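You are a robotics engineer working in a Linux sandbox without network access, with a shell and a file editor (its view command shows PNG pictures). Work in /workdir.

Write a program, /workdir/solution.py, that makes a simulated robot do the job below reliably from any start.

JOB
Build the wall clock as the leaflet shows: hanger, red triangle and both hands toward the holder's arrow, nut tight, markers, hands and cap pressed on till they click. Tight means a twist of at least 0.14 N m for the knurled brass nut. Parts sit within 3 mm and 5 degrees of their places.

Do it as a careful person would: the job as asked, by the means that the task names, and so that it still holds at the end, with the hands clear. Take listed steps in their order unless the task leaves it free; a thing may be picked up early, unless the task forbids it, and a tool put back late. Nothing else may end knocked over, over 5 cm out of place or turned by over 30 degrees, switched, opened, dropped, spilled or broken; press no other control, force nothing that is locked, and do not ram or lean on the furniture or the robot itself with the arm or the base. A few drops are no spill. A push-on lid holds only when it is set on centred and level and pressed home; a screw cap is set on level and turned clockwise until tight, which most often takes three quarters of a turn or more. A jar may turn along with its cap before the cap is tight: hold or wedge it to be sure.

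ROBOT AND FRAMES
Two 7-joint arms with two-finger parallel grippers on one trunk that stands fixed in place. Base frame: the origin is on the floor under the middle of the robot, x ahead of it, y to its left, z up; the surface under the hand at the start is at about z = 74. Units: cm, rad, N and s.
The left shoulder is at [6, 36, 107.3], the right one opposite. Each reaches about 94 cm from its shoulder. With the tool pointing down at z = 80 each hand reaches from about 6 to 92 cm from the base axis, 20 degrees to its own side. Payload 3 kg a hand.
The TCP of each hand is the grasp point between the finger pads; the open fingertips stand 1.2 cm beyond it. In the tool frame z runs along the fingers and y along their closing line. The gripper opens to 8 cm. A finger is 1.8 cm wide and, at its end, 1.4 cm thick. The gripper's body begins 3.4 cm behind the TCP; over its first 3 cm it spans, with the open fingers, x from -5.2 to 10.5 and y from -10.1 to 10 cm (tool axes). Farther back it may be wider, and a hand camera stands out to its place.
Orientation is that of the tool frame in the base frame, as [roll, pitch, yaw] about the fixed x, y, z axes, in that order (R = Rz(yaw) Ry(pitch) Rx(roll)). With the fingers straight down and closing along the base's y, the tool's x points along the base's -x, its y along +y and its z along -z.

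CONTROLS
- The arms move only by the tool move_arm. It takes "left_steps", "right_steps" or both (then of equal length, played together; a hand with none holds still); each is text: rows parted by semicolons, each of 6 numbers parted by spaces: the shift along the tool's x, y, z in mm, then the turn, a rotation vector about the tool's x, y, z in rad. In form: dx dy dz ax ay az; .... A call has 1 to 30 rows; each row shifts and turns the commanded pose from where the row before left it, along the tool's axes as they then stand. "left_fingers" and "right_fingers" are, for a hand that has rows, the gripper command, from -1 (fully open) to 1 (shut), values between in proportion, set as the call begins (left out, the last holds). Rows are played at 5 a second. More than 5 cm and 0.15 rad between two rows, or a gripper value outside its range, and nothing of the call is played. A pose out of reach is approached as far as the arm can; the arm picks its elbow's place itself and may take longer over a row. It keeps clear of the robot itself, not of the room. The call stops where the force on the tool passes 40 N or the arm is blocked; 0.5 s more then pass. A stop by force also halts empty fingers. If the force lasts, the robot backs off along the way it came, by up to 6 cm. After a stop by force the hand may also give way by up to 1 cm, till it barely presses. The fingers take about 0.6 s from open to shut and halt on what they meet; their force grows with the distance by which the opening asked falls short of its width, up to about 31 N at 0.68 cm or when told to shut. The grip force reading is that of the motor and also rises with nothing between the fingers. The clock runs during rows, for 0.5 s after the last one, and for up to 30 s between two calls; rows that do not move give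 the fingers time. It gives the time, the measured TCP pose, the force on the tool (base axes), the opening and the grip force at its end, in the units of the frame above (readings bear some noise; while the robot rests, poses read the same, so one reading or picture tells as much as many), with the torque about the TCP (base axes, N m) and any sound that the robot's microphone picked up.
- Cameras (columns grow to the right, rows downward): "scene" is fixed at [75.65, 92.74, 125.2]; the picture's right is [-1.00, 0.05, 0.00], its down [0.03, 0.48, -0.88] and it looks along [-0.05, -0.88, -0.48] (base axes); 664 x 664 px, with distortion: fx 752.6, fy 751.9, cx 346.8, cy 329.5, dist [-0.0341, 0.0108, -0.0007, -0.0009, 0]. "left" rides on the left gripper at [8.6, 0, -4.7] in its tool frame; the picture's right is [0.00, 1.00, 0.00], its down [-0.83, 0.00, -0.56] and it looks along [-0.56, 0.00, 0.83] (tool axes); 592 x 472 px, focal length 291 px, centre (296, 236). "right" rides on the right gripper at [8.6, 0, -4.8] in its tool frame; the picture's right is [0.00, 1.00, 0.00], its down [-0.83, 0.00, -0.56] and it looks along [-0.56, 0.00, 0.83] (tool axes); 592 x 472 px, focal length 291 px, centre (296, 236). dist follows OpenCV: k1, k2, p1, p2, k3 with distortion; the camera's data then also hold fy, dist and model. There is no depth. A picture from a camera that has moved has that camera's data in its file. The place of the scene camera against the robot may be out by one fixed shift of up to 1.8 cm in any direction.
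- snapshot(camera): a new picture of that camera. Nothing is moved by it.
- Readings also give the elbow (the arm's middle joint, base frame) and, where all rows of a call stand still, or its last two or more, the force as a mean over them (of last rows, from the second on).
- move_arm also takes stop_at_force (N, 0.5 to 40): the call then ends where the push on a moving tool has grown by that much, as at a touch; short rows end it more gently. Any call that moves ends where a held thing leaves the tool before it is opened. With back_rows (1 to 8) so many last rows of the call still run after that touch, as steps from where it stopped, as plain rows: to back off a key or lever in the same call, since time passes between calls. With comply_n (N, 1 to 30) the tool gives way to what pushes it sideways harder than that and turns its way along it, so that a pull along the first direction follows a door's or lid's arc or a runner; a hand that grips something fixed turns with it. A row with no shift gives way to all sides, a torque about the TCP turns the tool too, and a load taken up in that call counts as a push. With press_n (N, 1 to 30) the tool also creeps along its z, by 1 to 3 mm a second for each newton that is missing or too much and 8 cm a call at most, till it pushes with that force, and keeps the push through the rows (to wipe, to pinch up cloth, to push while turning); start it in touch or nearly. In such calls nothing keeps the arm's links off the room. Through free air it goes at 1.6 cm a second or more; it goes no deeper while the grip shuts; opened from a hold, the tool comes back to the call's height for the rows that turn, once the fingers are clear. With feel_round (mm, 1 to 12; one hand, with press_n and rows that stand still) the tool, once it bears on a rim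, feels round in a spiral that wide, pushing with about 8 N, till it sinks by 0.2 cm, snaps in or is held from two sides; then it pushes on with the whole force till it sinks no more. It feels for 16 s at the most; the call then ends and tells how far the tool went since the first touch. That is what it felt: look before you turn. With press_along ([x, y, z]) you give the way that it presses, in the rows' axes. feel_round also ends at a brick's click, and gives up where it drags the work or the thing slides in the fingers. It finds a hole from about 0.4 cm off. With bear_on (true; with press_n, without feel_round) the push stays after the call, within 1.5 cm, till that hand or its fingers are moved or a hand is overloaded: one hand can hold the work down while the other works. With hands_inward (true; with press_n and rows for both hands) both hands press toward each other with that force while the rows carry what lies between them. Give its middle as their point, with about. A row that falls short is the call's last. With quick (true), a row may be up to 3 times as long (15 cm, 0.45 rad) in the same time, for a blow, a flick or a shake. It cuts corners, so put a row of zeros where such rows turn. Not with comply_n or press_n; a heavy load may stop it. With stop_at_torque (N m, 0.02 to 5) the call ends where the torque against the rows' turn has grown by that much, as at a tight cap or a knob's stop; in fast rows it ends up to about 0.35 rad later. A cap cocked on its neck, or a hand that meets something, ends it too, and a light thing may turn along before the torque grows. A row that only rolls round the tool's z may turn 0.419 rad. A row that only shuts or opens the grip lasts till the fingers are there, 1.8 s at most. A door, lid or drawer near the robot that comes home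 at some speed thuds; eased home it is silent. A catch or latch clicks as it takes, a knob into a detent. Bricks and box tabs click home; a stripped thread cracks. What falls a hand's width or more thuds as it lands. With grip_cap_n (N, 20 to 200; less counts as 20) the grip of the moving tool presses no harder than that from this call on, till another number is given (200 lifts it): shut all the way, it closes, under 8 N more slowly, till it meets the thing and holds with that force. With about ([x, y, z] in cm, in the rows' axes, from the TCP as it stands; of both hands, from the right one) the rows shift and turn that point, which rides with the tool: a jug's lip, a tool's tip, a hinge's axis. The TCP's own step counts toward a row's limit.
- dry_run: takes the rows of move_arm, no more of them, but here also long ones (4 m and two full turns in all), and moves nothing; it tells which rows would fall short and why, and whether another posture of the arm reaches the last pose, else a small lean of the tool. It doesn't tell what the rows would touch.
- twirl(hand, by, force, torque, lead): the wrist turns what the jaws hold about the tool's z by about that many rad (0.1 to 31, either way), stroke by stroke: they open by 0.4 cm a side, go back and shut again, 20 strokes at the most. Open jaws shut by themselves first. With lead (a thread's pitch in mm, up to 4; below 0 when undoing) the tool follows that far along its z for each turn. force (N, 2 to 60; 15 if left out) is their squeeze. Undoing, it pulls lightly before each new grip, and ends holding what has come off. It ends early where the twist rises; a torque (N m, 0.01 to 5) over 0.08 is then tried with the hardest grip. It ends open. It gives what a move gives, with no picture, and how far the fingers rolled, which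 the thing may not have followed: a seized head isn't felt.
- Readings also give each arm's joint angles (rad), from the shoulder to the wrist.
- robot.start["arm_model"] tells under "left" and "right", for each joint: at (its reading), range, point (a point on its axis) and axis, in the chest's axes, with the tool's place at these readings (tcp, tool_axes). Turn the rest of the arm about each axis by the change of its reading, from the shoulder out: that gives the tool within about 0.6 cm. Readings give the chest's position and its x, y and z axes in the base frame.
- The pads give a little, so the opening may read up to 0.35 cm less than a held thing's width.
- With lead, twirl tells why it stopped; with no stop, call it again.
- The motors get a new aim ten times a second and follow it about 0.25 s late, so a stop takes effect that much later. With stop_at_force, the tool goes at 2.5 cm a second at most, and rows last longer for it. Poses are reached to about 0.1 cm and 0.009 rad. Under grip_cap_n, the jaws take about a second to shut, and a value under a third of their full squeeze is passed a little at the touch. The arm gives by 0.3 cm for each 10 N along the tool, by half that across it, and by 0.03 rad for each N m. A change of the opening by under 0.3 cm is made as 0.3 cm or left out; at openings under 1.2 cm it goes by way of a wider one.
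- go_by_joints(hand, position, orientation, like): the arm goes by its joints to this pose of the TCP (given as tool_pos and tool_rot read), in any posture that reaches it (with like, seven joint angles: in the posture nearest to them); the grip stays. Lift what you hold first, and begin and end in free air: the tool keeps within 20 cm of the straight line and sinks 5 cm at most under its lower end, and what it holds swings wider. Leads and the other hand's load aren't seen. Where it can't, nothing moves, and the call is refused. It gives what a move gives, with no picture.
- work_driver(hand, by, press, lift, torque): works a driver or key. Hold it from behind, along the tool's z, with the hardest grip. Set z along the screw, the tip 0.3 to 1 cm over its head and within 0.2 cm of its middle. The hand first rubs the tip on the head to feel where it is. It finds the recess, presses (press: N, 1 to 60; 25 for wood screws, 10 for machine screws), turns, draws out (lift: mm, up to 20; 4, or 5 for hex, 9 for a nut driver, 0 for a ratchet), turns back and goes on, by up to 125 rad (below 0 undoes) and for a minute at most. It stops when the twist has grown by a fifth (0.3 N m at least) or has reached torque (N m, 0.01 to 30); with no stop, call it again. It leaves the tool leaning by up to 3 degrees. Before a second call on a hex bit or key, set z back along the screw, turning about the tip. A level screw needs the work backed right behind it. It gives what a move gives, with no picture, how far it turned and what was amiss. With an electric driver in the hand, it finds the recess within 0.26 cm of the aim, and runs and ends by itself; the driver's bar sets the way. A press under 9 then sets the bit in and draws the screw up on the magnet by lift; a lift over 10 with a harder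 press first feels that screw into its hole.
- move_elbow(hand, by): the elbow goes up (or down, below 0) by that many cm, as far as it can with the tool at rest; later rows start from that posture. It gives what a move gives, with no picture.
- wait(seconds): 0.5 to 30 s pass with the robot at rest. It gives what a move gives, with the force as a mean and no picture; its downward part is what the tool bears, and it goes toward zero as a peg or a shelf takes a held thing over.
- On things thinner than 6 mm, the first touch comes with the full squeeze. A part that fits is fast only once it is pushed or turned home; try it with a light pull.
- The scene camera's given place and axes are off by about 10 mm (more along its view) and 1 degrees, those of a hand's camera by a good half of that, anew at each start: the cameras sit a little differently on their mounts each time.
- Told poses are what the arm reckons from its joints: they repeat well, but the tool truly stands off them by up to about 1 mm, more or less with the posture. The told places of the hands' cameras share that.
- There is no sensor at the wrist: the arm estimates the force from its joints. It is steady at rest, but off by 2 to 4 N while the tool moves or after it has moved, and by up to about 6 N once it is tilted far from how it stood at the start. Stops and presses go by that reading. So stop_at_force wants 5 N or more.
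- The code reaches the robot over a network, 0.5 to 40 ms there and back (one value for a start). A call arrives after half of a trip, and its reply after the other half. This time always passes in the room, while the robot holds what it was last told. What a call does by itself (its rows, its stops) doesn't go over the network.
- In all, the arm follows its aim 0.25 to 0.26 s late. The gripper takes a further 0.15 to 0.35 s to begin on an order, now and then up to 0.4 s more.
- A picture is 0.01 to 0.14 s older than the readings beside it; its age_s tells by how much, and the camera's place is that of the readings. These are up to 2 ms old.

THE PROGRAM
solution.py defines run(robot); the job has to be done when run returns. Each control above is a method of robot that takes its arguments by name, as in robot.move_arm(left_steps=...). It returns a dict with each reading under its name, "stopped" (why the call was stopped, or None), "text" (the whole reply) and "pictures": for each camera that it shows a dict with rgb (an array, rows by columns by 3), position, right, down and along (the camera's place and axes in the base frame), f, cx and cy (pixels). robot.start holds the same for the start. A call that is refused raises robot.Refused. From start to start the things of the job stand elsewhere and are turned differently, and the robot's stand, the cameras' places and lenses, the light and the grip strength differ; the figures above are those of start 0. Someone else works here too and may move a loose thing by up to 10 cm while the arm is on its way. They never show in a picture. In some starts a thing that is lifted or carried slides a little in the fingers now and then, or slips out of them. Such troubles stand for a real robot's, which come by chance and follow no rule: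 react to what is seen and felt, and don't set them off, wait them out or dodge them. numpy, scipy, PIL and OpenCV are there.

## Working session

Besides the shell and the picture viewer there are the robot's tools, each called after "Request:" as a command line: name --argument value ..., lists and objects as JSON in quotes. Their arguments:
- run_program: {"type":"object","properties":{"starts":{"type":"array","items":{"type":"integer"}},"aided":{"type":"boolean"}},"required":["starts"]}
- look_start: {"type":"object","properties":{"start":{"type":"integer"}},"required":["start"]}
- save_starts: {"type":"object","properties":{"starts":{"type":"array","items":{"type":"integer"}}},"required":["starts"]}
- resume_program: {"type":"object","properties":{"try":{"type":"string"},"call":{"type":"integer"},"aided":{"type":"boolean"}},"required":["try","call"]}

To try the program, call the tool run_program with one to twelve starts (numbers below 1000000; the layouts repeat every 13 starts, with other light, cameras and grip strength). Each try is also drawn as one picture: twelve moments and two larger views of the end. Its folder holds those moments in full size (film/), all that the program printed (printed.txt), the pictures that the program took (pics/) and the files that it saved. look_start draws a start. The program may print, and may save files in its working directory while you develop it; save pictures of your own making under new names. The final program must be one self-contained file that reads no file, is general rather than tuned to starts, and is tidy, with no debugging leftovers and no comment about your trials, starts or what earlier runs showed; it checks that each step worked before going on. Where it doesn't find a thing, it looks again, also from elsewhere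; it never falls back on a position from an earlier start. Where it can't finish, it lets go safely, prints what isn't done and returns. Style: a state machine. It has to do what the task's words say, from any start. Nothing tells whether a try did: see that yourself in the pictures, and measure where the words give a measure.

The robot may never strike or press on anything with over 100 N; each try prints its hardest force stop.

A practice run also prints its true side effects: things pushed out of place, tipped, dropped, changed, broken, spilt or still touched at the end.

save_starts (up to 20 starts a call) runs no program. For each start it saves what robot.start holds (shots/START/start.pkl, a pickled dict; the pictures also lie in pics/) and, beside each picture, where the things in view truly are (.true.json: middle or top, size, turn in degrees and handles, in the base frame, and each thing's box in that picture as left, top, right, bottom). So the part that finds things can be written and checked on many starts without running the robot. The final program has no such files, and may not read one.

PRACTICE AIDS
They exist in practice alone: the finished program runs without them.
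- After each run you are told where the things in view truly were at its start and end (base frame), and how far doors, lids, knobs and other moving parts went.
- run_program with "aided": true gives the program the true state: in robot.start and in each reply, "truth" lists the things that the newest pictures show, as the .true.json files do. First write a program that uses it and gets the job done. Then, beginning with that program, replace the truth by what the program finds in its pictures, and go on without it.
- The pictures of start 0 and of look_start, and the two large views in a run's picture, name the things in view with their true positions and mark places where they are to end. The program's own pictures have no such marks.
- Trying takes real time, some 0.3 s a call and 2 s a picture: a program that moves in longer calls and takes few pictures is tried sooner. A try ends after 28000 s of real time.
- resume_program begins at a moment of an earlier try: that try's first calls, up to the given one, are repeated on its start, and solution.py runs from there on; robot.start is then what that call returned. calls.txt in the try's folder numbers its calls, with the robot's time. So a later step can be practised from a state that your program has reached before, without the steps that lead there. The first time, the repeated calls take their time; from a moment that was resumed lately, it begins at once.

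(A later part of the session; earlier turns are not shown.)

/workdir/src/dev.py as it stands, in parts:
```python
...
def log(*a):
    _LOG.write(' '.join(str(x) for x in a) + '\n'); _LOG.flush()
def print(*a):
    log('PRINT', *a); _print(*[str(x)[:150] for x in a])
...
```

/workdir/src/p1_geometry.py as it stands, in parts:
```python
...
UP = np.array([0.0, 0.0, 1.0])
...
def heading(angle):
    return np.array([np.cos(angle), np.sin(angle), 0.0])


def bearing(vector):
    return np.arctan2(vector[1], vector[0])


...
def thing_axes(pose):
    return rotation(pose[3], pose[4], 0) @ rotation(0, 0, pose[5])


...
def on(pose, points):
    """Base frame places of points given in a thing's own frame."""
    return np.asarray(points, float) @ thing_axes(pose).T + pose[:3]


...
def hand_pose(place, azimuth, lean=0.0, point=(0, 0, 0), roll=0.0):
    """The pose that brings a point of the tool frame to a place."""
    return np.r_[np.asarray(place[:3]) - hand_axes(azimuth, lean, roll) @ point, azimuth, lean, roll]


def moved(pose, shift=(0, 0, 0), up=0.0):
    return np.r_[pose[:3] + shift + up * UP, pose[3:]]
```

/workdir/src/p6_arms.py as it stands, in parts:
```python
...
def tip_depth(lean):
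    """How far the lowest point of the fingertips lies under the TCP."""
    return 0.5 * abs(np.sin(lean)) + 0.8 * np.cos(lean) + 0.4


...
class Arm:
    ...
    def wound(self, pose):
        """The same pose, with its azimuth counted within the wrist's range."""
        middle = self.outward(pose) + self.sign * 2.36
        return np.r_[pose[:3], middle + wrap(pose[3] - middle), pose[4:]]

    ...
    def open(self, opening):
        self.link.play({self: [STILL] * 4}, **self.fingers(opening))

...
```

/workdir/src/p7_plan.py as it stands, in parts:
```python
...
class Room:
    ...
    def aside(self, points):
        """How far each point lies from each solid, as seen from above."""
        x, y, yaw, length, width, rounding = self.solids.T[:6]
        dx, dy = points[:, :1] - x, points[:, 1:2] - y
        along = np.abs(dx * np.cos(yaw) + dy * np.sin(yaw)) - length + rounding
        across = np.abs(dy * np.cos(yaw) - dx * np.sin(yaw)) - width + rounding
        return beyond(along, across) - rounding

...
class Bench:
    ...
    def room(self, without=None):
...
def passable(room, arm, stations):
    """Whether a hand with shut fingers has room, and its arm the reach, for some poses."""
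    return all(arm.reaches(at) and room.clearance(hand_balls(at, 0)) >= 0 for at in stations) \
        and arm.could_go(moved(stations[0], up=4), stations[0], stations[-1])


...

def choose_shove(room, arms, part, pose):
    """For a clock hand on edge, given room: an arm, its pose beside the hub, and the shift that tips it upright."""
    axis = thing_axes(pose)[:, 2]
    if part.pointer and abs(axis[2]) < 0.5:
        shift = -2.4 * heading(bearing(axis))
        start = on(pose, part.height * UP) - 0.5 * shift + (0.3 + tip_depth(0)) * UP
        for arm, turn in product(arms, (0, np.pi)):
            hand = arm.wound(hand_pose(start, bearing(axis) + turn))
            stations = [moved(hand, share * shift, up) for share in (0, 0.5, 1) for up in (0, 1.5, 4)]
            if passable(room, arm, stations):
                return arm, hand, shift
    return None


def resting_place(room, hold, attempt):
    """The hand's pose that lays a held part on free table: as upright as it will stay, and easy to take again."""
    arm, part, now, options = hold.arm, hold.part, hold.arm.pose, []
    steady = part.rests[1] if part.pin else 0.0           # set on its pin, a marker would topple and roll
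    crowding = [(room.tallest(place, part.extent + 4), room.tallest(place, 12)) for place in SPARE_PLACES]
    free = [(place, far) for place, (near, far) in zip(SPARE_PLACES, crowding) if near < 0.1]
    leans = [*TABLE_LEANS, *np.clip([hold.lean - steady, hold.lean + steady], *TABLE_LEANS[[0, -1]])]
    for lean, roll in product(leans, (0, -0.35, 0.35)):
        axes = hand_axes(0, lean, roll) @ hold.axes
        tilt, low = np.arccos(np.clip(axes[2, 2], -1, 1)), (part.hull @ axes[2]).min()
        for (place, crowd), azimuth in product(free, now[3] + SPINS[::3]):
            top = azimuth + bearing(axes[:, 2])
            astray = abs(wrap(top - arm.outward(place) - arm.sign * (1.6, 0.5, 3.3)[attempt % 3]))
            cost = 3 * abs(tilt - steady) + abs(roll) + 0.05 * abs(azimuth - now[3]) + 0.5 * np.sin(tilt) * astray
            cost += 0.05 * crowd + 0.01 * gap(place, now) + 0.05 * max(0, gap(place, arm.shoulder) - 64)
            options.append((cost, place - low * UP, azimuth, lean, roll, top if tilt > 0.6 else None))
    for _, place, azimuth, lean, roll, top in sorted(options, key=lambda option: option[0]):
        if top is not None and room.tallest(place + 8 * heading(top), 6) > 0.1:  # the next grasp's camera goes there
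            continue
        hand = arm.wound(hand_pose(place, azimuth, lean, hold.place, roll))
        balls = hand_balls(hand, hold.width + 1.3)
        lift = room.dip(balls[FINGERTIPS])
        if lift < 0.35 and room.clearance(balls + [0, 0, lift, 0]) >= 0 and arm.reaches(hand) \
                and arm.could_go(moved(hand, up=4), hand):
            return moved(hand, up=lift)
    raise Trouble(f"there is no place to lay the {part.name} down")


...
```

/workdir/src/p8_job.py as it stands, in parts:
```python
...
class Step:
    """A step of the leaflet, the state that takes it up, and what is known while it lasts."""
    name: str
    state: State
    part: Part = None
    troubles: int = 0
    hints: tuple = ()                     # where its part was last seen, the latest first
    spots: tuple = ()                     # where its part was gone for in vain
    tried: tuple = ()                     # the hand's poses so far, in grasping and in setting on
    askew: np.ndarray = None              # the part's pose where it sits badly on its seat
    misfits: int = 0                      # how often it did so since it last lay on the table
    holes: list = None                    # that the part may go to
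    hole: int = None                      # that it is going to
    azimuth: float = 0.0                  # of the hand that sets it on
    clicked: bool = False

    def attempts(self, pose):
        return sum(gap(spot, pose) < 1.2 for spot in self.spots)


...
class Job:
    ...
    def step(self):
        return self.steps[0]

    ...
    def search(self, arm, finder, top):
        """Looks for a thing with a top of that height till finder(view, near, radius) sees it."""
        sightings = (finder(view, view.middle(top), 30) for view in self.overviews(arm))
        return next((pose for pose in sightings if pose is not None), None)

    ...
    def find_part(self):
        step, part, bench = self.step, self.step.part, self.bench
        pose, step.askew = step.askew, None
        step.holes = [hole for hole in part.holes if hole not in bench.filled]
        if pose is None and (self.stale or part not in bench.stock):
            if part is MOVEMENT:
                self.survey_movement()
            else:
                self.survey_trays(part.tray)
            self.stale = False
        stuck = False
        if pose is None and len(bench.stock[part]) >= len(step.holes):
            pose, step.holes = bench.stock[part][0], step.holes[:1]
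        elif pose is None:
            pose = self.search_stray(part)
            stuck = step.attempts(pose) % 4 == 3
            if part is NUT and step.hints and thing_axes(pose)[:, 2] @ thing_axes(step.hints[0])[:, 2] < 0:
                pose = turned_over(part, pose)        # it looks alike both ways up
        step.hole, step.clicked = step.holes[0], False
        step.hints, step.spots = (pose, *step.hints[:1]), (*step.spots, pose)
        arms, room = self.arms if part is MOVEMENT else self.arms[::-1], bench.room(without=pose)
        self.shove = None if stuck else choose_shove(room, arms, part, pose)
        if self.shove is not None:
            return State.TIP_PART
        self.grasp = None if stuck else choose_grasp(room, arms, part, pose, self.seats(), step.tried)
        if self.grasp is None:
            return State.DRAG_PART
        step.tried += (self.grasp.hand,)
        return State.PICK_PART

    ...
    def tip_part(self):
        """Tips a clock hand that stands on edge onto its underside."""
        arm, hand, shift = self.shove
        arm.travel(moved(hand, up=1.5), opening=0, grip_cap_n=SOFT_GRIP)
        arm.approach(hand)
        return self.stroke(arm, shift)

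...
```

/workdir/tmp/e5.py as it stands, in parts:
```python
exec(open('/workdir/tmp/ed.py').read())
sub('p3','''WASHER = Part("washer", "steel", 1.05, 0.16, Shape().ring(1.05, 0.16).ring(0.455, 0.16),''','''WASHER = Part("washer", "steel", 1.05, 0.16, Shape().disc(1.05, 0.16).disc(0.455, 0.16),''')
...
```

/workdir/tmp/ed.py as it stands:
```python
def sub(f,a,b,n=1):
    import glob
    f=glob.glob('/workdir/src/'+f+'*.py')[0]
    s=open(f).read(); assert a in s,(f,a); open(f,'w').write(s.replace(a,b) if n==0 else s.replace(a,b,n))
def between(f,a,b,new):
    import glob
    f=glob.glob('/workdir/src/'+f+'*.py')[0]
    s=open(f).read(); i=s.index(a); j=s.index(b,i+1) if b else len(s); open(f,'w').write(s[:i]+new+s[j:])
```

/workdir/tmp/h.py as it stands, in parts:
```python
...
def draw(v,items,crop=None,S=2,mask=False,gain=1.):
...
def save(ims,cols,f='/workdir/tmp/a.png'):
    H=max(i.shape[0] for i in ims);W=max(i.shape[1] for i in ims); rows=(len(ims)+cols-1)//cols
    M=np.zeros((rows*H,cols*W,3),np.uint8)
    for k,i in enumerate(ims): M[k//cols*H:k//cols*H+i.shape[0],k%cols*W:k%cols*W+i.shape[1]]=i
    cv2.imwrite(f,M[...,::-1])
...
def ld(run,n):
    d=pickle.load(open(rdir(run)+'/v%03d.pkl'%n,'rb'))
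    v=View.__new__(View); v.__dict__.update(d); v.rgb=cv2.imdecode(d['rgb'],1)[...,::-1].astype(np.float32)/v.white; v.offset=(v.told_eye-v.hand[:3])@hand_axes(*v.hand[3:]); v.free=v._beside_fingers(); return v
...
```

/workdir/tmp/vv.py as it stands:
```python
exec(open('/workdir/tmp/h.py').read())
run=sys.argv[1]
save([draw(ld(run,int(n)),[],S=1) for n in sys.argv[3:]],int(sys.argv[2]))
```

```bash
cd /workdir && grep -n "INJECT minute" -A42 runs/077_start74/log.txt | cut -c1-170; grep "STATE\|PRINT" runs/077_start74/log.txt | tail -32 | cut -c1-100
```

```text
1801:PRINT INJECT minute hand 10 22 [ 73.99  -3.95   5.32   0.08   0.45 -55.1 ]
1802-   #998 r 4 [73.82 -3.77  6.81] F [ 1.2 -0.6 -2.5] tz -0.29 op 2.38 0.0 right=0.4
1803-PRINT minute hand: injected drop
1804-STATE recover minute hand call 998 t 1821.1
1805-   #999 r 7 [72.65 -3.51 14.11] F [ 0.  -0.1 -2.5] tz -0.27 op 2.38 0.1
1806-STATE find_part minute hand call 999 t 1823.1
1807-   #1000 r 11 [61.26 -9.82 35.18] F [ 1.8 -1.1 -1.7] tz -0.17 op 7.99 0.0 right=-1.0
1808-   LOOK v233 right [61.45 -9.96 35.25 -0.23 34.32  0.09]
1809-   FIT find_board [233] [ 77.62 -18.75   0.84   0.     0.    80.47] d [-0.08 -0.09  0.04  0.    0.   -0.53] 1.00 
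1810-   FIT find_board [233] [ 60.18 -14.35   1.48   0.     0.   -88.65] d [-0.17  0.06  0.08  0.    0.    1.35] 1.00 
1811-   #1002 go_by_joints (None, 'right', array([ 0.1,  0.5,  0.3,  2.1, -0.8,  0.1, -2.5]))
1812-   #1003 r 5 [66.95 -6.98 17.23] F [ 0.6 -0.1 -1.7] tz -0.25 op 7.99 0.1 right=-1.0
1813-   LOOK v234 right [67.14 -7.12 17.3  25.1  34.09  0.09]
1814-   #1005 r 6 [71.04 -5.43 15.46] F [ 0.7 -0.9 -1.8] tz -0.24 op 7.99 0.1 right=-1.0
1815-   LOOK v235 right [71.23 -5.57 15.53 24.98 34.66  0.26]
1816-   #1007 r 24 [73.92 -8.01 15.37] F [-0.1  0.  -0.1] tz -0.16 op 7.99 0.1 right=-1.0
1817-   LOOK v236 right [  74.11   -8.15   15.44 -104.91    0.4     0.09]
1818-   SCAN measure [235, 236] [ 75.34  -3.55   0.7  -89.23  11.75  -5.21] 0.48 
1819-   MEAS [235, 236] [ 75.37  -3.65   0.79 -89.23  11.75  -4.28] d [ 0.03 -0.1   0.09  0.    0.    3.22] 0.69 
1820-   SCAN examine [235, 236] [ 75.37  -3.57   0.79 -89.23  11.75  -4.28] 0.48 
1821-   FIT points_so [235, 236] [ 75.37  -3.65   0.79 -89.23  11.75  -4.22] d [-0.    0.01  0.    0.    0.    0.06] 0.44 
1822-   SCAN measure [235, 236] [  75.4    -2.98    0.8   -48.27 -173.35  162.15] 0.32 
1823-   MEAS [235, 236] [  75.46   -2.99    0.84  -48.27 -173.35  164.26] d [ 0.06 -0.01  0.04  0.    0.   -0.17] 0.43 
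1824-   SCAN examine [235, 236] [  75.46   -2.99    0.84  -48.27 -173.35  164.26] 0.32 
1825-   FIT points_so [235, 236] [  75.46   -2.98    0.84  -48.27 -173.35  164.26] d [ 0.    0.    0.    0.    0.   -0.01] 0.42 
1826-   SCAN measure [235, 236] [ 75.59  -2.93   0.01   5.83 -12.45 -15.13] 0.32 
1827-   MEAS [235, 236] [ 75.38  -3.54   0.66 -81.    15.39  -9.4 ] d [ -0.01  -0.55   0.66 -81.    15.39   5.68] 0.63 
1828-   SCAN examine [235, 236] [ 75.38  -3.45   0.66 -81.    15.39  -9.4 ] 0.39 
1829-   FIT points_so [235, 236] [ 75.38  -3.53   0.66 -81.    15.39  -9.39] d [0.   0.01 0.   0.   0.   0.01] 0.38 
1830-   #1009 dry_run every row is in reach
1831-STATE tip_part minute hand call 1009 t 1842.3
1832-   #1010 r 9 [75.41 -1.44  3.71] F [ 0.3 -0.8 -0.2] tz -0.19 op 0.0 17.4 right=1.0 grip_cap_n=20
1833-   #1011 r 5 [75.49 -1.54  2.09] F [ 1.  -0.7 -1.3] tz -0.23 op 0.0 17.3 stop_at_force=12
1834-      err [ 0.04 -0.01 -0.03  0.1   0.    0.03]
1835-   #1012 r 11 [75.21 -3.91  2.07] F [ 0.8 -0.2 -2.1] tz -0.12 op 0.0 17.0 stop_at_force=15
1836-      err [ 0.03  0.01 -0.02 -0.    0.    0.  ]
1837-   #1013 r 4 [75.14 -3.94  6.04] F [ 1.1 -1.  -2. ] tz 0.02 op 0.0 17.4
1838-   #1014 r 4 [75.14 -3.94  6.04] F [ 1.  -1.  -2.1] tz 0.01 op 1.99 0.0 right=0.5
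1839-STATE find_part minute hand call 1014 t 1857.4
1840-   #1015 r 21 [61.3  -9.9  35.16] F [ 0.1 -1.3 -2. ] tz -0.3 op 7.99 0.0 right=-1.0
1841-   LOOK v237 right [ 61.49 -10.04  35.23  -0.17  34.61   0.21]
1842-   FIT find_board [237] [ 77.63 -18.81   0.83   0.     0.    80.55] d [-0.08 -0.15  0.03  0.    0.   -0.45] 1.00 
1843-   FIT find_board [237] [ 60.19 -14.34   1.48   0.     0.   -88.68] d [-0.16  0.07  0.08  0.    0.    1.32] 1.00 
STATE tip_part minute hand call 1169 t 2237.7
STATE find_part minute hand call 1175 t 2258.9
STATE tip_part minute hand call 1186 t 2281.6
STATE find_part minute hand call 1192 t 2302.0
STATE tip_part minute hand call 1203 t 2322.6
STATE find_part minute hand call 1209 t 2345.8
STATE tip_part minute hand call 1220 t 2367.9
STATE find_part minute hand call 1226 t 2388.2
STATE tip_part minute hand call 1237 t 2409.8
STATE find_part minute hand call 1243 t 2430.7
STATE tip_part minute hand call 1258 t 2461.8
STATE find_part minute hand call 1264 t 2482.9
STATE tip_part minute hand call 1278 t 2508.8
STATE find_part minute hand call 1284 t 2532.7
STATE tip_part minute hand call 1298 t 2557.8
STATE find_part minute hand call 1304 t 2580.7
STATE tip_part minute hand call 1338 t 2652.0
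STATE find_part minute hand call 1344 t 2672.6
STATE tip_part minute hand call 1358 t 2698.8
STATE find_part minute hand call 1364 t 2719.4
STATE tip_part minute hand call 1378 t 2744.2
STATE find_part minute hand call 1384 t 2766.5
PRINT minute hand: the parts board is not in sight
STATE recover minute hand call 1393 t 2784.7
STATE find_part minute hand call 1393 t 2784.7
PRINT minute hand: the parts board is not in sight
STATE recover minute hand call 1402 t 2793.7
STATE find_part minute hand call 1402 t 2793.7
PRINT minute hand: the parts board is not in sight
STATE recover minute hand call 1411 t 2804.7
PRINT SKIPPED minute hand
PRINT not done: minute hand, cap, last inspection
```

```bash
cd /workdir && sed -n '1839,$p' runs/077_start74/log.txt | grep "find_board\|STATE tip\|LOOK.* 35\.[0-9]* " | cut -c1-110 | awk 'NR%1==0' | tail -50; python tmp/vv.py 77.74 3 235 236 239 240 243 244
```

```text
   FIT find_board [305] [ 60.22 -14.31   1.48   0.     0.   -88.84] d [-0.15  0.04  0.08  0.    0.    1.16] 0.
STATE tip_part minute hand call 1298 t 2557.8
   LOOK v309 right [61.41 -9.86 35.19 -0.06 34.84 -0.49]
   FIT find_board [309] [ 61.23 -14.11   0.8    0.     0.   -88.68] d [ 1.01  0.25 -0.    0.    0.   -1.68] 0.
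   FIT find_board [309] [ 60.17 -14.32   1.48   0.     0.   -88.66] d [0.06 0.04 0.08 0.   0.   1.34] 1.00 
   LOOK v310 right [ 63.45 -24.    35.27  -0.17  34.49   0.32]
   FIT find_board [310] [ 81.15 -41.74   0.84   0.     0.   -70.53] d [ 0.08 -0.12  0.04  0.    0.   -1.53] 1.
   FIT find_board [310] [ 60.24 -14.36   1.48   0.     0.   -88.84] d [0.02 0.01 0.08 0.   0.   1.16] 0.99 
STATE tip_part minute hand call 1338 t 2652.0
   LOOK v324 right [61.42 -9.95 35.2  -0.   34.38 -0.21]
   FIT find_board [324] [ 61.23 -14.13   0.8    0.     0.   -88.69] d [ 0.78  0.19 -0.    0.    0.   -1.69] 0.
   FIT find_board [324] [ 60.17 -14.33   1.48   0.     0.   -88.66] d [-0.18 -0.02  0.08  0.    0.    1.34] 1.
   LOOK v325 right [ 63.51 -24.02  35.24   0.11  34.21  -0.09]
   FIT find_board [325] [ 81.76 -43.12   0.82   0.     0.   -69.19] d [ 0.03 -0.09  0.02  0.    0.   -0.19] 0.
   FIT find_board [325] [ 60.24 -14.34   1.48   0.     0.   -88.91] d [-0.14 -0.06  0.08  0.    0.    1.09] 0.
STATE tip_part minute hand call 1358 t 2698.8
   LOOK v329 right [ 61.47 -10.    35.25   0.23  34.49  -0.21]
   FIT find_board [329] [ 61.21 -14.14   0.81   0.     0.   -88.87] d [ 0.66  0.17  0.01  0.    0.   -1.87] 0.
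   FIT find_board [329] [ 60.16 -14.35   1.48   0.     0.   -88.73] d [-0.04 -0.03  0.08  0.    0.    1.27] 1.
   LOOK v330 right [ 63.46 -23.95  35.19   0.11  34.21  -0.03]
   FIT find_board [330] [ 82.53 -44.81   0.83   0.     0.   -66.71] d [-0.14  0.13  0.03  0.    0.   -0.71] 0.
   FIT find_board [330] [ 60.24 -14.35   1.49   0.     0.   -88.85] d [-0.08  0.09  0.09  0.    0.    1.15] 1.
STATE tip_part minute hand call 1378 t 2744.2
   LOOK v334 right [ 61.42 -10.08  35.35  -0.17  34.72   0.32]
   FIT find_board [334] [ 60.08 -14.39   0.8    0.     0.    84.78] d [-0.12 -0.    0.    0.    0.   -2.22] 0.
   FIT find_board [334] [ 60.15 -14.31   1.48   0.     0.   -88.66] d [0.05 0.08 0.08 0.   0.   1.34] 1.00 
   LOOK v335 right [ 63.44 -24.01  35.25  -0.29  34.38   0.09]
   FIT find_board [335] [ 61.23 -14.41   0.8    0.     0.    91.34] d [ 0.78 -0.25 -0.    0.    0.    4.34] 0.
   FIT find_board [335] [ 60.22 -14.32   1.48   0.     0.   -88.91] d [-0.12  0.1   0.08  0.    0.    1.09] 0.
   LOOK v336 right [57.47  2.05 35.18  0.29 34.61  0.09]
   FIT find_board [336] [ 61.27 -14.79   0.8    0.     0.    91.34] d [ 0.91 -0.28  0.    0.    0.    4.34] 0.
   FIT find_board [336] [ 60.12 -14.29   1.49   0.     0.   -88.66] d [-0.13 -0.02  0.09  0.    0.    1.34] 1.
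   LOOK v337 right [61.44 -9.98 35.16 -0.4  34.43  0.03]
   FIT find_board [337] [ 61.23 -14.15   0.82   0.     0.   -88.72] d [ 0.53  0.08  0.02  0.    0.   -1.72] 0.
   FIT find_board [337] [ 60.16 -14.32   1.48   0.     0.   -88.66] d [ 0.07 -0.09  0.08  0.    0.    1.34] 1.
   LOOK v338 right [ 63.47 -23.96  35.22   0.23  34.38  -0.09]
   FIT find_board [338] [ 61.26 -14.43   0.8    0.     0.    91.35] d [ 0.71 -0.21 -0.    0.    0.    4.35] 0.
   FIT find_board [338] [ 60.25 -14.34   1.48   0.     0.   -88.89] d [-0.19 -0.12  0.08  0.    0.    1.11] 0.
   LOOK v339 right [57.49  2.01 35.24  0.11 34.26 -0.03]
   FIT find_board [339] [ 60.14 -14.53   0.8    0.     0.    84.5 ] d [-0.1 -0.1  0.   0.   0.  -2.5] 0.17 
   FIT find_board [339] [ 60.13 -14.31   1.49   0.     0.   -88.67] d [-0.   -0.13  0.09  0.    0.    1.33] 1.
   LOOK v340 right [61.4  -9.98 35.25 -0.   34.72 -0.09]
   FIT find_board [340] [ 61.22 -14.15   0.82   0.     0.   -88.68] d [ 0.35  0.08  0.02  0.    0.   -1.68] 0.
   FIT find_board [340] [ 60.16 -14.33   1.48   0.     0.   -88.63] d [-0.1  -0.1   0.08  0.    0.    1.37] 1.
   LOOK v341 right [ 63.44 -24.01  35.26   0.    34.72  -0.09]
   FIT find_board [341] [ 61.25 -14.42   0.8    0.     0.   -88.64] d [ 1.08 -0.12 -0.    0.    0.   -1.64] 0.
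   FIT find_board [341] [ 60.23 -14.34   1.48   0.     0.   -88.89] d [-0.08 -0.03  0.08  0.    0.    1.11] 0.
   LOOK v342 right [57.41  2.02 35.27  0.06 34.61  0.03]
   FIT find_board [342] [ 60.13 -14.58   0.83   0.     0.   -84.76] d [ 0.01 -0.13  0.03  0.    0.    2.24] 0.
   FIT find_board [342] [ 60.11 -14.31   1.49   0.     0.   -88.67] d [-0.15 -0.11  0.09  0.    0.    1.33] 1.
```

View /workdir/tmp/a.png

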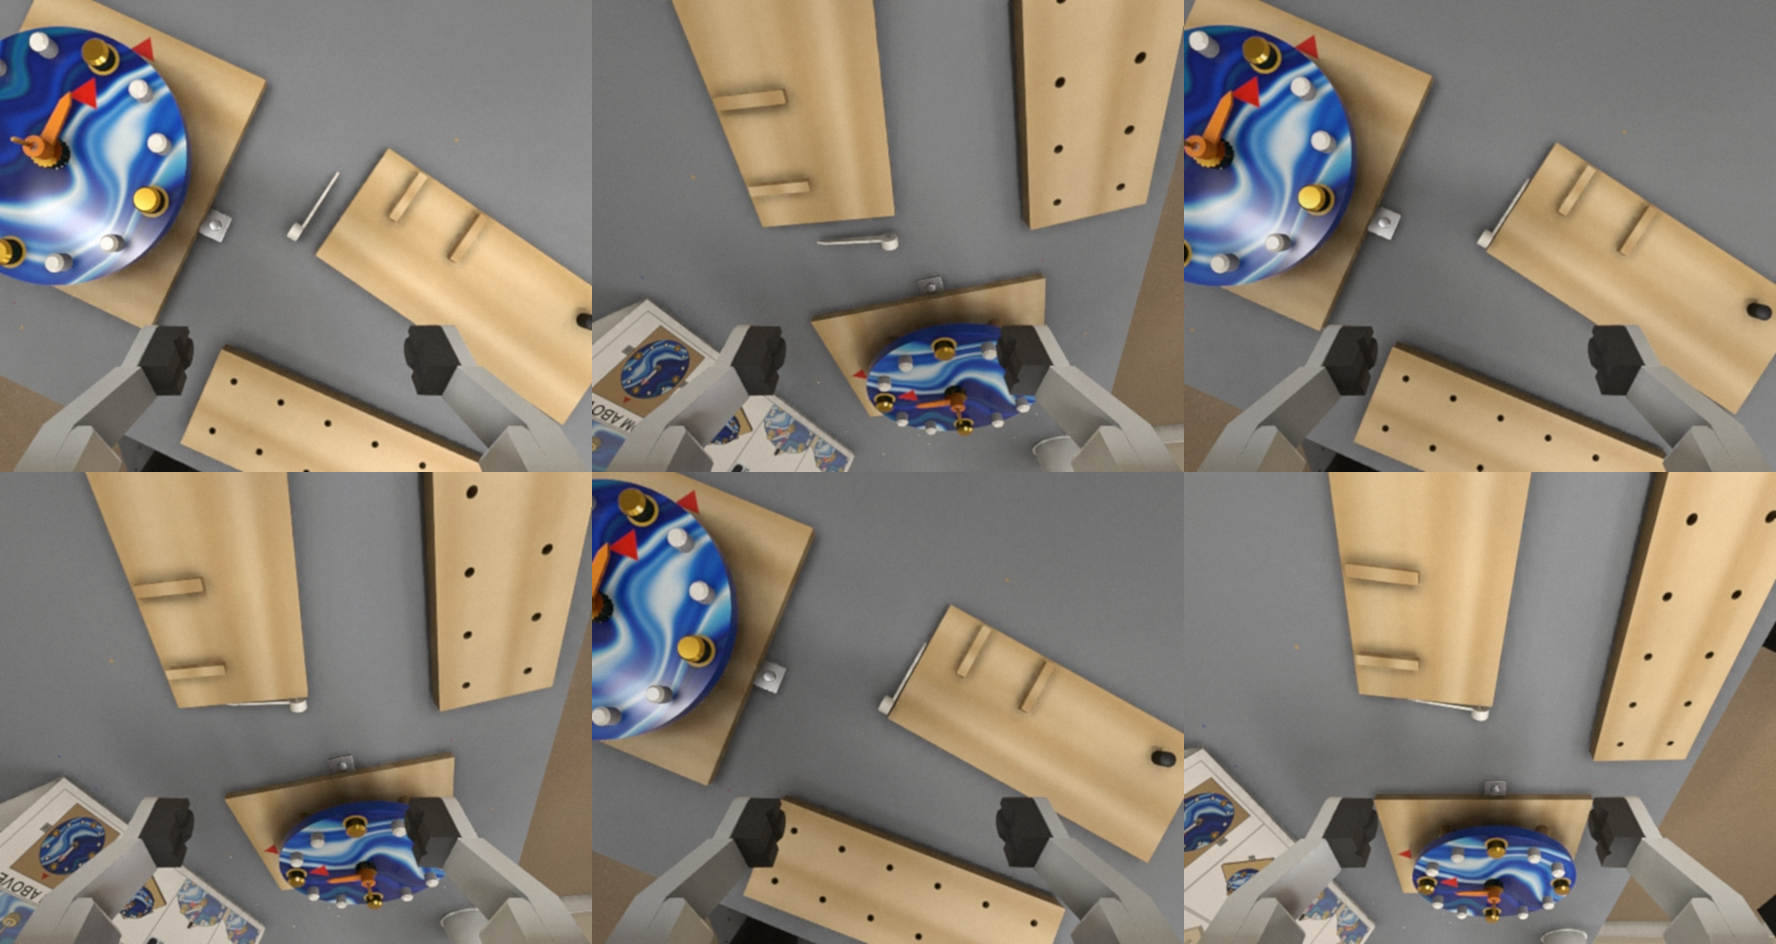

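```bash
cd /workdir && cat > tmp/e.py <<'E'
exec(open('/workdir/tmp/ed.py').read())
between('p7','def choose_shove(','def resting_place(','''def choose_shove(room, arms, part, pose):
    """For a clock hand on edge, given room: an arm, its pose beside the hub, and the shift that tips it upright."""
    axis, hull = thing_axes(pose)[:, 2], on(pose, part.hull)
    shift, walls = -2.4 * heading(bearing(axis)), room.tops > hull[:, 2].min() + 0.3
    free = all(room.aside(hull + share * shift)[:, walls].min() > 0 for share in (0.3, 0.6, 0.9))
    if part.pointer and abs(axis[2]) < 0.5 and free:
        start = on(pose, part.height * UP) - 0.5 * shift + (0.3 + tip_depth(0)) * UP
        for arm, turn in product(arms, (0, np.pi)):
            hand = arm.wound(hand_pose(start, bearing(axis) + turn))
            stations = [moved(hand, share * shift, up) for share in (0, 0.5, 1) for up in (0, 1.5, 4)]
            if passable(room, arm, stations):
                return arm, hand, shift
    return None


''')
sub('p7','''    free = all(room.aside(hull + share * shift)[:, walls].min() > 0 for share in (0.3, 0.6, 0.9))
''','''    free = all(np.all(room.aside(hull + share * shift)[:, walls] > 0) for share in (0.3, 0.6, 0.9))
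''')
sub('p8','''    holes: list = None ''','''    shoves: int = 0                       # how often it was tipped over
    holes: list = None ''')
sub('p8','''None if stuck else choose_shove''','''None if stuck or step.shoves > 2 else choose_shove''')
sub('p8','''        arm, hand, shift = self.shove
''','''        arm, hand, shift = self.shove
        self.step.shoves += 1
''')
E
python tmp/e.py; grep -n "INJECT white" -A40 runs/077_start69/log.txt | cut -c1-170 | head -60;  grep -n "STATE\|PRINT\|MOVED" runs/077_start72/log.txt | sed -n '/INJECT washer/,$p' | cut -c1-110 | grep -v "recover\|find_part"| head -70
```

```text
1026:PRINT INJECT white marker 15 24 [ 72.59   6.82   7.2   -0.12  -0.01 -68.46]
1027-   #583 l 4 [72.6   6.81  8.78] F [ 0.7  0.3 -0.1] tz -0.05 op 2.27 0.1 left=0.43
1028-PRINT white marker: injected drop
1029-STATE recover white marker call 583 t 1019.8
1030-   #584 l 7 [71.56  7.23 16.11] F [ 2.1 -1.4  1.3] tz -0.02 op 2.27 0.0
1031-STATE find_part white marker call 584 t 1021.7
1032-   #585 l 20 [58.97 66.04 23.97] F [ 0.5 -0.8  0.1] tz -0.04 op 2.27 0.1
1033-   #586 r 19 [ 61.48 -10.16  35.31] F [ 0.3 -2.5  0.7] tz 0.08 op 8.0 0.0 right=-1.0
1034-   LOOK v139 right [ 61.46 -10.03  35.29  -0.29  34.21   0.32]
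1035-   MOVED small white marker [72.5, 6.7, 80.2] -68.0 0
1036-   FIT find_board [139] [ 78.92 -18.94   0.82   0.     0.   -79.63] d [-0.09 -0.01  0.02  0.    0.    1.37] 1.00 
1037-   FIT find_board [139] [ 62.21 -15.89   1.44   0.     0.   -86.52] d [0.05 0.05 0.04 0.   0.   0.48] 1.00 
1038-   #588 go_by_joints (None, 'right', array([-0.6,  0.3,  0.1,  1.9, -0. ,  0.9, -3.1]))
1039-   #589 r 5 [ 59.   -66.19  24.03] F [ 1.5 -3.7  1.4] tz 0.06 op 8.0 0.1
1040-   #590 l 19 [65.79  9.85 17.22] F [ 0.5 -0.5  0.8] tz 0.0 op 8.0 0.1 left=-1.0
1041-   LOOK v140 left [ 65.79   9.85  17.24 -23.43  34.38   0.03]
1042-   #592 l 7 [75.23 11.   11.36] F [ 0.2  1.7 -0.1] tz -0.22 op 8.0 0.0 left=-1.0
1043-   LOOK v141 left [ 75.23  11.    11.38 -20.11  34.38   0.26]
1044-   #594 l 14 [79.31  9.45 12.62] F [0.4 0.8 1.4] tz -0.01 op 8.0 0.1 left=-1.0
1045-   LOOK v142 left [79.31  9.45 12.64 31.63 -0.11 -0.32]
1046-   #596 l 14 [69.34  7.79 11.24] F [1.9 0.6 3.3] tz -0.14 op 8.0 0.1 left=-1.0
1047-   LOOK v143 left [ 69.34   7.79  11.26 -23.78  34.21  -0.09]
1048-   #598 l 13 [73.21  5.93 12.51] F [ 1.6 -0.2  0.5] tz -0.07 op 8.0 0.1 left=-1.0
1049-   LOOK v144 left [73.21  5.93 12.53 27.5   0.    0.02]
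1050-   #600 l 13 [72.02 15.1  11.12] F [0.7 0.4 1.9] tz -0.05 op 8.0 0.1 left=-1.0
1051-   LOOK v145 left [ 72.02  15.1   11.14 -17.59  34.61   0.02]
1052-   #602 l 14 [76.14 13.58 12.55] F [-0.4  0.2  0.8] tz -0.12 op 8.0 0.1 left=-1.0
1053-   LOOK v146 left [76.14 13.58 12.57 33.98  0.    0.21]
1054-   #604 l 6 [75.14 10.91 16.76] F [ 1.6 -0.2  1. ] tz -0.13 op 8.0 0.1 left=-1.0
1055-   LOOK v147 left [75.14 10.91 16.78 28.02  0.11  0.09]
1056-   #606 l 14 [65.51  5.9   8.17] F [ 2.3  0.4 -0.3] tz -0.01 op 8.0 0.1 left=-1.0
1057-   LOOK v148 left [ 65.51   5.9    8.19 -26.81  34.26  -0.49]
1058-   #608 l 14 [69.31  3.73  9.58] F [-0.5  0.1  1.2] tz 0.0 op 8.0 0.0 left=-1.0
1059-   LOOK v149 left [69.31  3.73  9.6  24.87  0.29  0.03]
1060-   #610 l 13 [76.41 12.04 11.11] F [ 2.9  1.  -0.3] tz -0.07 op 8.0 0.1 left=-1.0
1061-   LOOK v150 left [ 76.41  12.04  11.13 -18.79  34.21  -0.21]
1062-   #612 l 13 [80.56 10.53 12.58] F [-0.4  0.5  0.4] tz -0.05 op 8.0 0.0 left=-1.0
1063-   LOOK v151 left [80.56 10.53 12.6  32.66  0.11 -0.09]
1064-   #614 l 13 [67.93 14.83 11.66] F [3.1 0.4 0.7] tz -0.06 op 8.0 0.1 left=-1.0
1065-   LOOK v152 left [ 67.93  14.83  11.68 -18.62  34.38   0.21]
1066-   #616 l 13 [72.14 13.28 13.02] F [ 1.  -0.1  1.6] tz -0.01 op 8.0 0.0 left=-1.0
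687:PRINT INJECT washer 2 19 [ 84.97 -10.37   3.    -0.1   -0.04 -86.07]
689:PRINT washer: injected drop
695:   MOVED steel washer [84.9, -10.2, 74.9] -86.0 0
713:STATE pick_part washer call 370 t 665.2
726:PRINT washer: the washer is not in the fingers
749:STATE drag_part washer call 389 t 707.2
750:PRINT washer: the washer can't be reached
818:STATE drag_part washer call 435 t 793.2
819:PRINT washer: the washer can't be reached
880:STATE drag_part washer call 481 t 878.0
881:PRINT washer: the washer can't be reached
951:STATE drag_part washer call 527 t 963.4
952:PRINT washer: the washer can't be reached
1235:STATE drag_part washer call 754 t 1414.5
1236:PRINT washer: the washer can't be reached
1520:STATE drag_part washer call 980 t 1863.0
1521:PRINT washer: the washer can't be reached
1812:STATE drag_part washer call 1212 t 2315.9
1813:PRINT washer: the washer can't be reached
2105:STATE drag_part washer call 1438 t 2756.1
2106:PRINT washer: the washer can't be reached
2392:STATE drag_part washer call 1662 t 3190.4
2393:PRINT washer: the washer can't be reached
2680:STATE drag_part washer call 1889 t 3628.5
2681:PRINT washer: the washer can't be reached
2972:STATE drag_part washer call 2117 t 4069.6
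2973:PRINT washer: the washer can't be reached
3261:STATE pick_part washer call 2343 t 4499.3
3277:STATE carry_part washer call 2353 t 4519.2
3282:   MOVED steel washer [72.9, 14.8, 83.8] -121.0 4
3288:   MOVED steel washer [72.9, 15.0, 82.3] -120.0 4
3293:STATE fit_part washer call 2360 t 4533.0
3298:STATE check_part washer call 2363 t 4542.1
3300:   MOVED steel washer [72.9, 14.9, 78.4] -119.0 0
3307:STATE pick_part nut call 2365 t 4542.1
3318:STATE carry_part nut call 2372 t 4554.2
3320:PRINT INJECT nut 6 22 [ 82.66  -9.77   2.98  -0.15  -0.19 -82.14]
3322:PRINT nut: injected drop
3328:   MOVED knurled brass nut [82.6, -9.8, 75.2] -82.0 0
3342:STATE pick_part nut call 2385 t 4572.2
3355:STATE carry_part nut call 2393 t 4584.4
3359:   MOVED knurled brass nut [73.0, 14.9, 84.2] 1.0 0
3365:   MOVED knurled brass nut [72.9, 15.1, 82.6] 1.0 0
3370:STATE fit_part nut call 2399 t 4591.9
3375:STATE check_part nut call 2402 t 4601.0
3376:PRINT LIMIT
3379:PRINT not done: nut, running the nut down, aligning the dial, tightening the nut, gold marker, gold marke
```

```bash
cd /workdir && sed -n '687,750p;3255,3277p' runs/077_start72/log.txt | cut -c1-175; python - <<'E'
exec(open('/workdir/tmp/h.py').read())
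import re
L=open('/workdir/runs/077_start72/log.txt').read().split('\n')
ns=[int(re.search(r'v(\d+)',l)[1]) for l in L[695:750] if 'LOOK' in l]; print(ns)
ims=[draw(ld('77.72',n),[],crop=(np.array([84.9,-10.2,0.9]),100),S=2) for n in ns[1:5]+ns[-2:]]
ims+=[draw(ld('77.69',n),[],crop=(np.array([72.5,6.7,6]),100),S=2) for n in (140,143,144)]
save(ims,3)
E
```

```text
PRINT INJECT washer 2 19 [ 84.97 -10.37   3.    -0.1   -0.04 -86.07]
   #359 r 4 [ 85.   -10.18   4.06] F [-0.9 -4.7 -1. ] tz 0.25 op 3.11 0.1 right=0.22
PRINT washer: injected drop
STATE recover washer call 359 t 649.1
   #360 r 7 [ 83.88 -10.57  11.37] F [-0.4 -2.8 -0.6] tz 0.16 op 3.11 0.1
STATE find_part washer call 360 t 651.0
   #361 r 13 [ 61.37 -10.17  35.19] F [-0.4 -2.  -1.3] tz 0.08 op 8.01 0.0 right=-1.0
   LOOK v116 right [ 61.39 -10.23  35.18   0.11  34.26   0.09]
   MOVED steel washer [84.9, -10.2, 74.9] -86.0 0
   FIT find_board [116] [ 83.03 -15.04   0.84   0.     0.   -87.09] d [-0.03  0.    0.04  0.    0.   -0.09] 1.00 
   FIT find_board [116] [ 67.84 -14.56   1.46   0.     0.    86.65] d [-0.13 -0.02  0.06  0.    0.   -0.35] 1.00 
   #363 go_by_joints (None, 'right', array([ 0. ,  0.6,  0.3,  1.8, -0.6,  0.2, -2.7]))
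   #364 r 5 [ 77.77 -12.45  17.33] F [-0.6 -2.  -1. ] tz 0.03 op 8.01 0.0 right=-1.0
   LOOK v117 right [ 77.79 -12.51  17.32  18.11  34.38   0.09]
   #366 r 7 [ 80.65 -11.54   7.94] F [-0.3 -2.8 -3.1] tz 0.07 op 8.01 0.2 right=-1.0
   LOOK v118 right [ 80.67 -11.6    7.93  18.11  34.38   0.09]
   #368 r 14 [ 81.14 -11.53   9.26] F [-0.4 -1.9 -1. ] tz 0.1 op 8.01 0.0 right=-1.0
   LOOK v119 right [ 81.16 -11.59   9.25 -33.69   0.23  -0.09]
   MEAS [118, 119] [ 84.99 -10.23   0.82   0.     0.     0.  ] d [ 0.01 -0.02  0.02  0.    0.    0.  ] 0.99 T washer [84.9, -10.2, 74.9] -86.0 0
   SCAN examine [118, 119] [ 84.99 -10.23   0.82   0.     0.     0.  ] 0.43 T washer [84.9, -10.2, 74.9] -86.0 0
   MEAS [118, 119] [ 84.99 -10.24   0.83  -1.11   2.9    0.  ] d [  0.03   0.04  -0.28  -1.11 -14.29   0.  ] 0.95 T washer [84.9, -10.2, 74.9] -86.0 0
   SCAN examine [118, 119] [ 84.99 -10.24   0.83  -1.11   2.9    0.  ] 0.45 T washer [84.9, -10.2, 74.9] -86.0 0
   MEAS [118, 119] [ 84.99 -10.24   0.83  -3.2    2.36  90.  ] d [ 0.01  0.2  -0.56 31.17  2.36  0.  ] 0.93 T washer [84.9, -10.2, 74.9] -86.0 0
   SCAN examine [118, 119] [ 84.99 -10.24   0.83  -3.2    2.36  90.  ] 0.44 T washer [84.9, -10.2, 74.9] -86.0 0
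   #370 dry_run every row is in reach
   GRASP right [  84.99  -10.23    2.3  -285.     36.1    -0.  ] lean after 0.63 w 2.1 2.7 [0. 0. 2.] cpu 1.2
STATE pick_part washer call 370 t 665.2
   #371 r 30 [ 76.72 -12.9   12.  ] F [-2.4 -2.4 -0.9] tz -0.24 op 2.74 0.0 right=0.32
   #372 r 12 [ 85.01 -10.2    7.32] F [-2.5 -1.7  1.1] tz -0.09 op 2.74 0.0 right=0.32
   LOOK v120 right [  85.03  -10.26    7.31 -285.17   36.33   -0.09]
   FIT pick_part [120] [ 85.01 -10.27   0.8    0.     0.     0.  ] d [ 0.02 -0.03 -0.    0.    0.    0.  ] 0.98 T washer [84.9, -10.2, 74.9] -86.0 0
   #374 r 5 [ 84.96 -10.22   4.3 ] F [-0.3 -1.8  0.7] tz -0.05 op 2.74 0.2
   LOOK v121 right [  84.98  -10.28    4.29 -284.71   36.21    0.02]
   FIT pick_part [120, 121] [ 85.   -10.27   0.79   0.     0.     0.  ] d [-0.02  0.   -0.    0.    0.    0.  ] 0.96 T washer [84.9, -10.2, 74.9] -86.0 0
   #376 r 5 [ 85.02 -10.14   2.75] F [-3.  -2.4  0.1] tz -0.23 op 2.74 0.0 stop_at_force=12
      err [ 0.04  0.06  0.04 -0.11 -0.4  -0.09]
   #377 r 9 [ 85.05 -10.09   2.36] F [-1.1 -1.8  0.6] tz -0.11 op 2.74 0.1 stop_at_force=5 STOP stopped in row 8 (right hand): the force on the tool changed by as much as was 
      err [ 0.03  0.05  0.45  0.29  0.11 -0.4 ]
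   #378 r 8 [ 85.   -10.18   2.46] F [-0.9 -0.9  2.9] tz -0.07 op 0.0 28.8 grip_cap_n=200 right=1.0
PRINT washer: the washer is not in the fingers
STATE recover washer call 378 t 684.0
   #379 r 7 [ 84.51 -12.12   9.2 ] F [ 0.  -1.7 -1.5] tz 0.0 op 0.0 28.8
STATE find_part washer call 379 t 685.9
   #380 r 30 [ 68.49 -10.64  27.15] F [ 0.7 -3.5 -2. ] tz -0.14 op 8.01 0.0 right=-1.0
   #381 r 16 [ 61.38 -10.04  35.25] F [ 0.  -2.9 -0.7] tz 0.01 op 8.01 0.0 right=-1.0
   LOOK v122 right [ 61.4  -10.1   35.24  -0.4   34.66   0.21]
   FIT find_board [122] [ 83.01 -15.08   0.84   0.     0.   -87.18] d [-0.05 -0.13  0.04  0.    0.   -0.18] 1.00 
   FIT find_board [122] [ 67.85 -14.55   1.46   0.     0.    86.64] d [-0.11 -0.09  0.06  0.    0.   -0.36] 1.00 
   #383 go_by_joints (None, 'right', array([ 0. ,  0.6,  0.3,  1.8, -0.6,  0.2, -2.7]))
   #384 r 5 [ 77.82 -12.54  17.3 ] F [-2.9 -2.3 -0.6] tz 0.04 op 8.01 0.0 right=-1.0
   LOOK v123 right [ 77.84 -12.6   17.29  17.7   34.38   0.44]
   #386 r 7 [ 80.61 -11.7    7.97] F [ 0.4 -2.6 -0.5] tz 0.04 op 8.01 0.1 right=-1.0
   LOOK v124 right [ 80.63 -11.76   7.96  17.99  34.32  -0.21]
   #388 r 14 [ 81.27 -11.69   9.27] F [-1.5 -0.4 -1.3] tz 0.07 op 8.01 0.1 right=-1.0
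   LOOK v125 right [ 81.29 -11.75   9.26 -33.29  -0.     0.09]
   MEAS [124, 125] [ 84.99 -10.34   0.79  -1.55   1.15 142.5 ] d [-0.    0.   -0.32  8.91 14.79  0.  ] 0.87 T washer [84.9, -10.3, 74.9] -86.0 0
   SCAN examine [124, 125] [ 84.99 -10.34   0.79  -1.55   1.15 142.5 ] 0.35 T washer [84.9, -10.3, 74.9] -86.0 0
   MEAS [124, 125] [ 84.99 -10.34   0.79   0.     0.     0.  ] d [ 0.02 -0.01 -0.01  0.    0.    0.  ] 0.91 T washer [84.9, -10.3, 74.9] -86.0 0
   SCAN examine [124, 125] [ 84.99 -10.34   0.79   0.     0.     0.  ] 0.33 T washer [84.9, -10.3, 74.9] -86.0 0
   MEAS [124, 125] [ 84.98 -10.35   0.8   -4.51   2.23 112.5 ] d [-0.    0.15 -0.6  27.25 15.39  0.  ] 0.85 T washer [84.9, -10.3, 74.9] -86.0 0
   SCAN examine [124, 125] [ 84.98 -10.35   0.8   -4.51   2.23 112.5 ] 0.34 T washer [84.9, -10.3, 74.9] -86.0 0
   GRASP none
STATE drag_part washer call 389 t 707.2
PRINT washer: the washer can't be reached
   LOOK v980 left [78.19 57.82  7.41 16.79 34.32  0.03]
   #2340 l 15 [81.88 59.09  8.75] F [-0.9  0.7  0. ] tz -0.02 op 7.98 0.1 left=-1.0
   LOOK v981 left [81.88 59.09  8.71 68.3  -0.11 -0.21]
   #2342 l 14 [58.98 65.88 24.06] F [ 0.1  0.2 -1.1] tz 0.01 op 7.98 0.1
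   #2343 dry_run every row is in reach
   GRASP right [  85.    -10.31    2.34 -285.46   34.11    0.8 ] lean after 0.63 w 2.1 2.7 [0. 0. 2.] cpu 1.1
STATE pick_part washer call 2343 t 4499.3
   #2344 r 30 [ 81.2  -18.47  11.86] F [-0.2 -2.4 -1.1] tz 0.21 op 2.69 0.2 right=0.32
   #2345 r 9 [ 85.1  -10.37   7.21] F [-0.8 -1.1 -1.5] tz 0.14 op 2.69 0.2 right=0.32
   LOOK v982 right [  85.12  -10.43    7.2  -285.29   33.98    0.38]
   FIT pick_part [982] [ 85.01 -10.36   0.8   -1.74   1.15 135.  ] d [ 0.03 -0.02 -0.    0.    0.    0.  ] 0.95 T washer [84.9, -10.3, 74.9] -86.0 0
   #2347 r 4 [ 85.02 -10.3    4.37] F [-1.4 -3.   0.1] tz 0.17 op 2.69 0.0
   LOOK v983 right [  85.04  -10.36    4.36 -285.4    34.09    0.78]
   FIT pick_part [982, 983] [ 85.   -10.36   0.79  -1.74   1.15 135.  ] d [-0.01 -0.   -0.01  0.    0.    0.  ] 0.93 T washer [84.9, -10.3, 74.9] -86.0 0
   #2349 r 6 [ 85.02 -10.27   2.7 ] F [-2.1 -1.9  0.2] tz 0.08 op 2.69 0.0 stop_at_force=12
      err [ 0.02 -0.   -0.04 -0.06 -0.02 -0.02]
   #2350 r 8 [ 84.99 -10.26   2.49] F [-1.7 -0.1  0.5] tz 0.07 op 2.69 0.0 stop_at_force=5 STOP stopped in row 7 (right hand): the force on the tool changed by as much as was 
      err [-0.03  0.01  0.55  0.11 -0.    0.  ]
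   #2351 r 6 [ 85.11 -10.18   2.37] F [-1.5  0.8  6.2] tz 0.13 op 2.66 0.1 stop_at_force=7
      err [ 0.12  0.08  0.43  0.4   0.11 -0.52]
   #2352 r 8 [ 85.13 -10.28   2.32] F [-1.2 -0.4  5.8] tz 0.12 op 1.82 36.9 grip_cap_n=200 right=1.0
   #2353 r 4 [ 85.01 -10.23   3.9 ] F [-0.4 -2.3 -0.7] tz 0.32 op 1.82 37.6
STATE carry_part washer call 2353 t 4519.2
[117, 118, 119, 120, 121, 122, 123, 124, 125]
```

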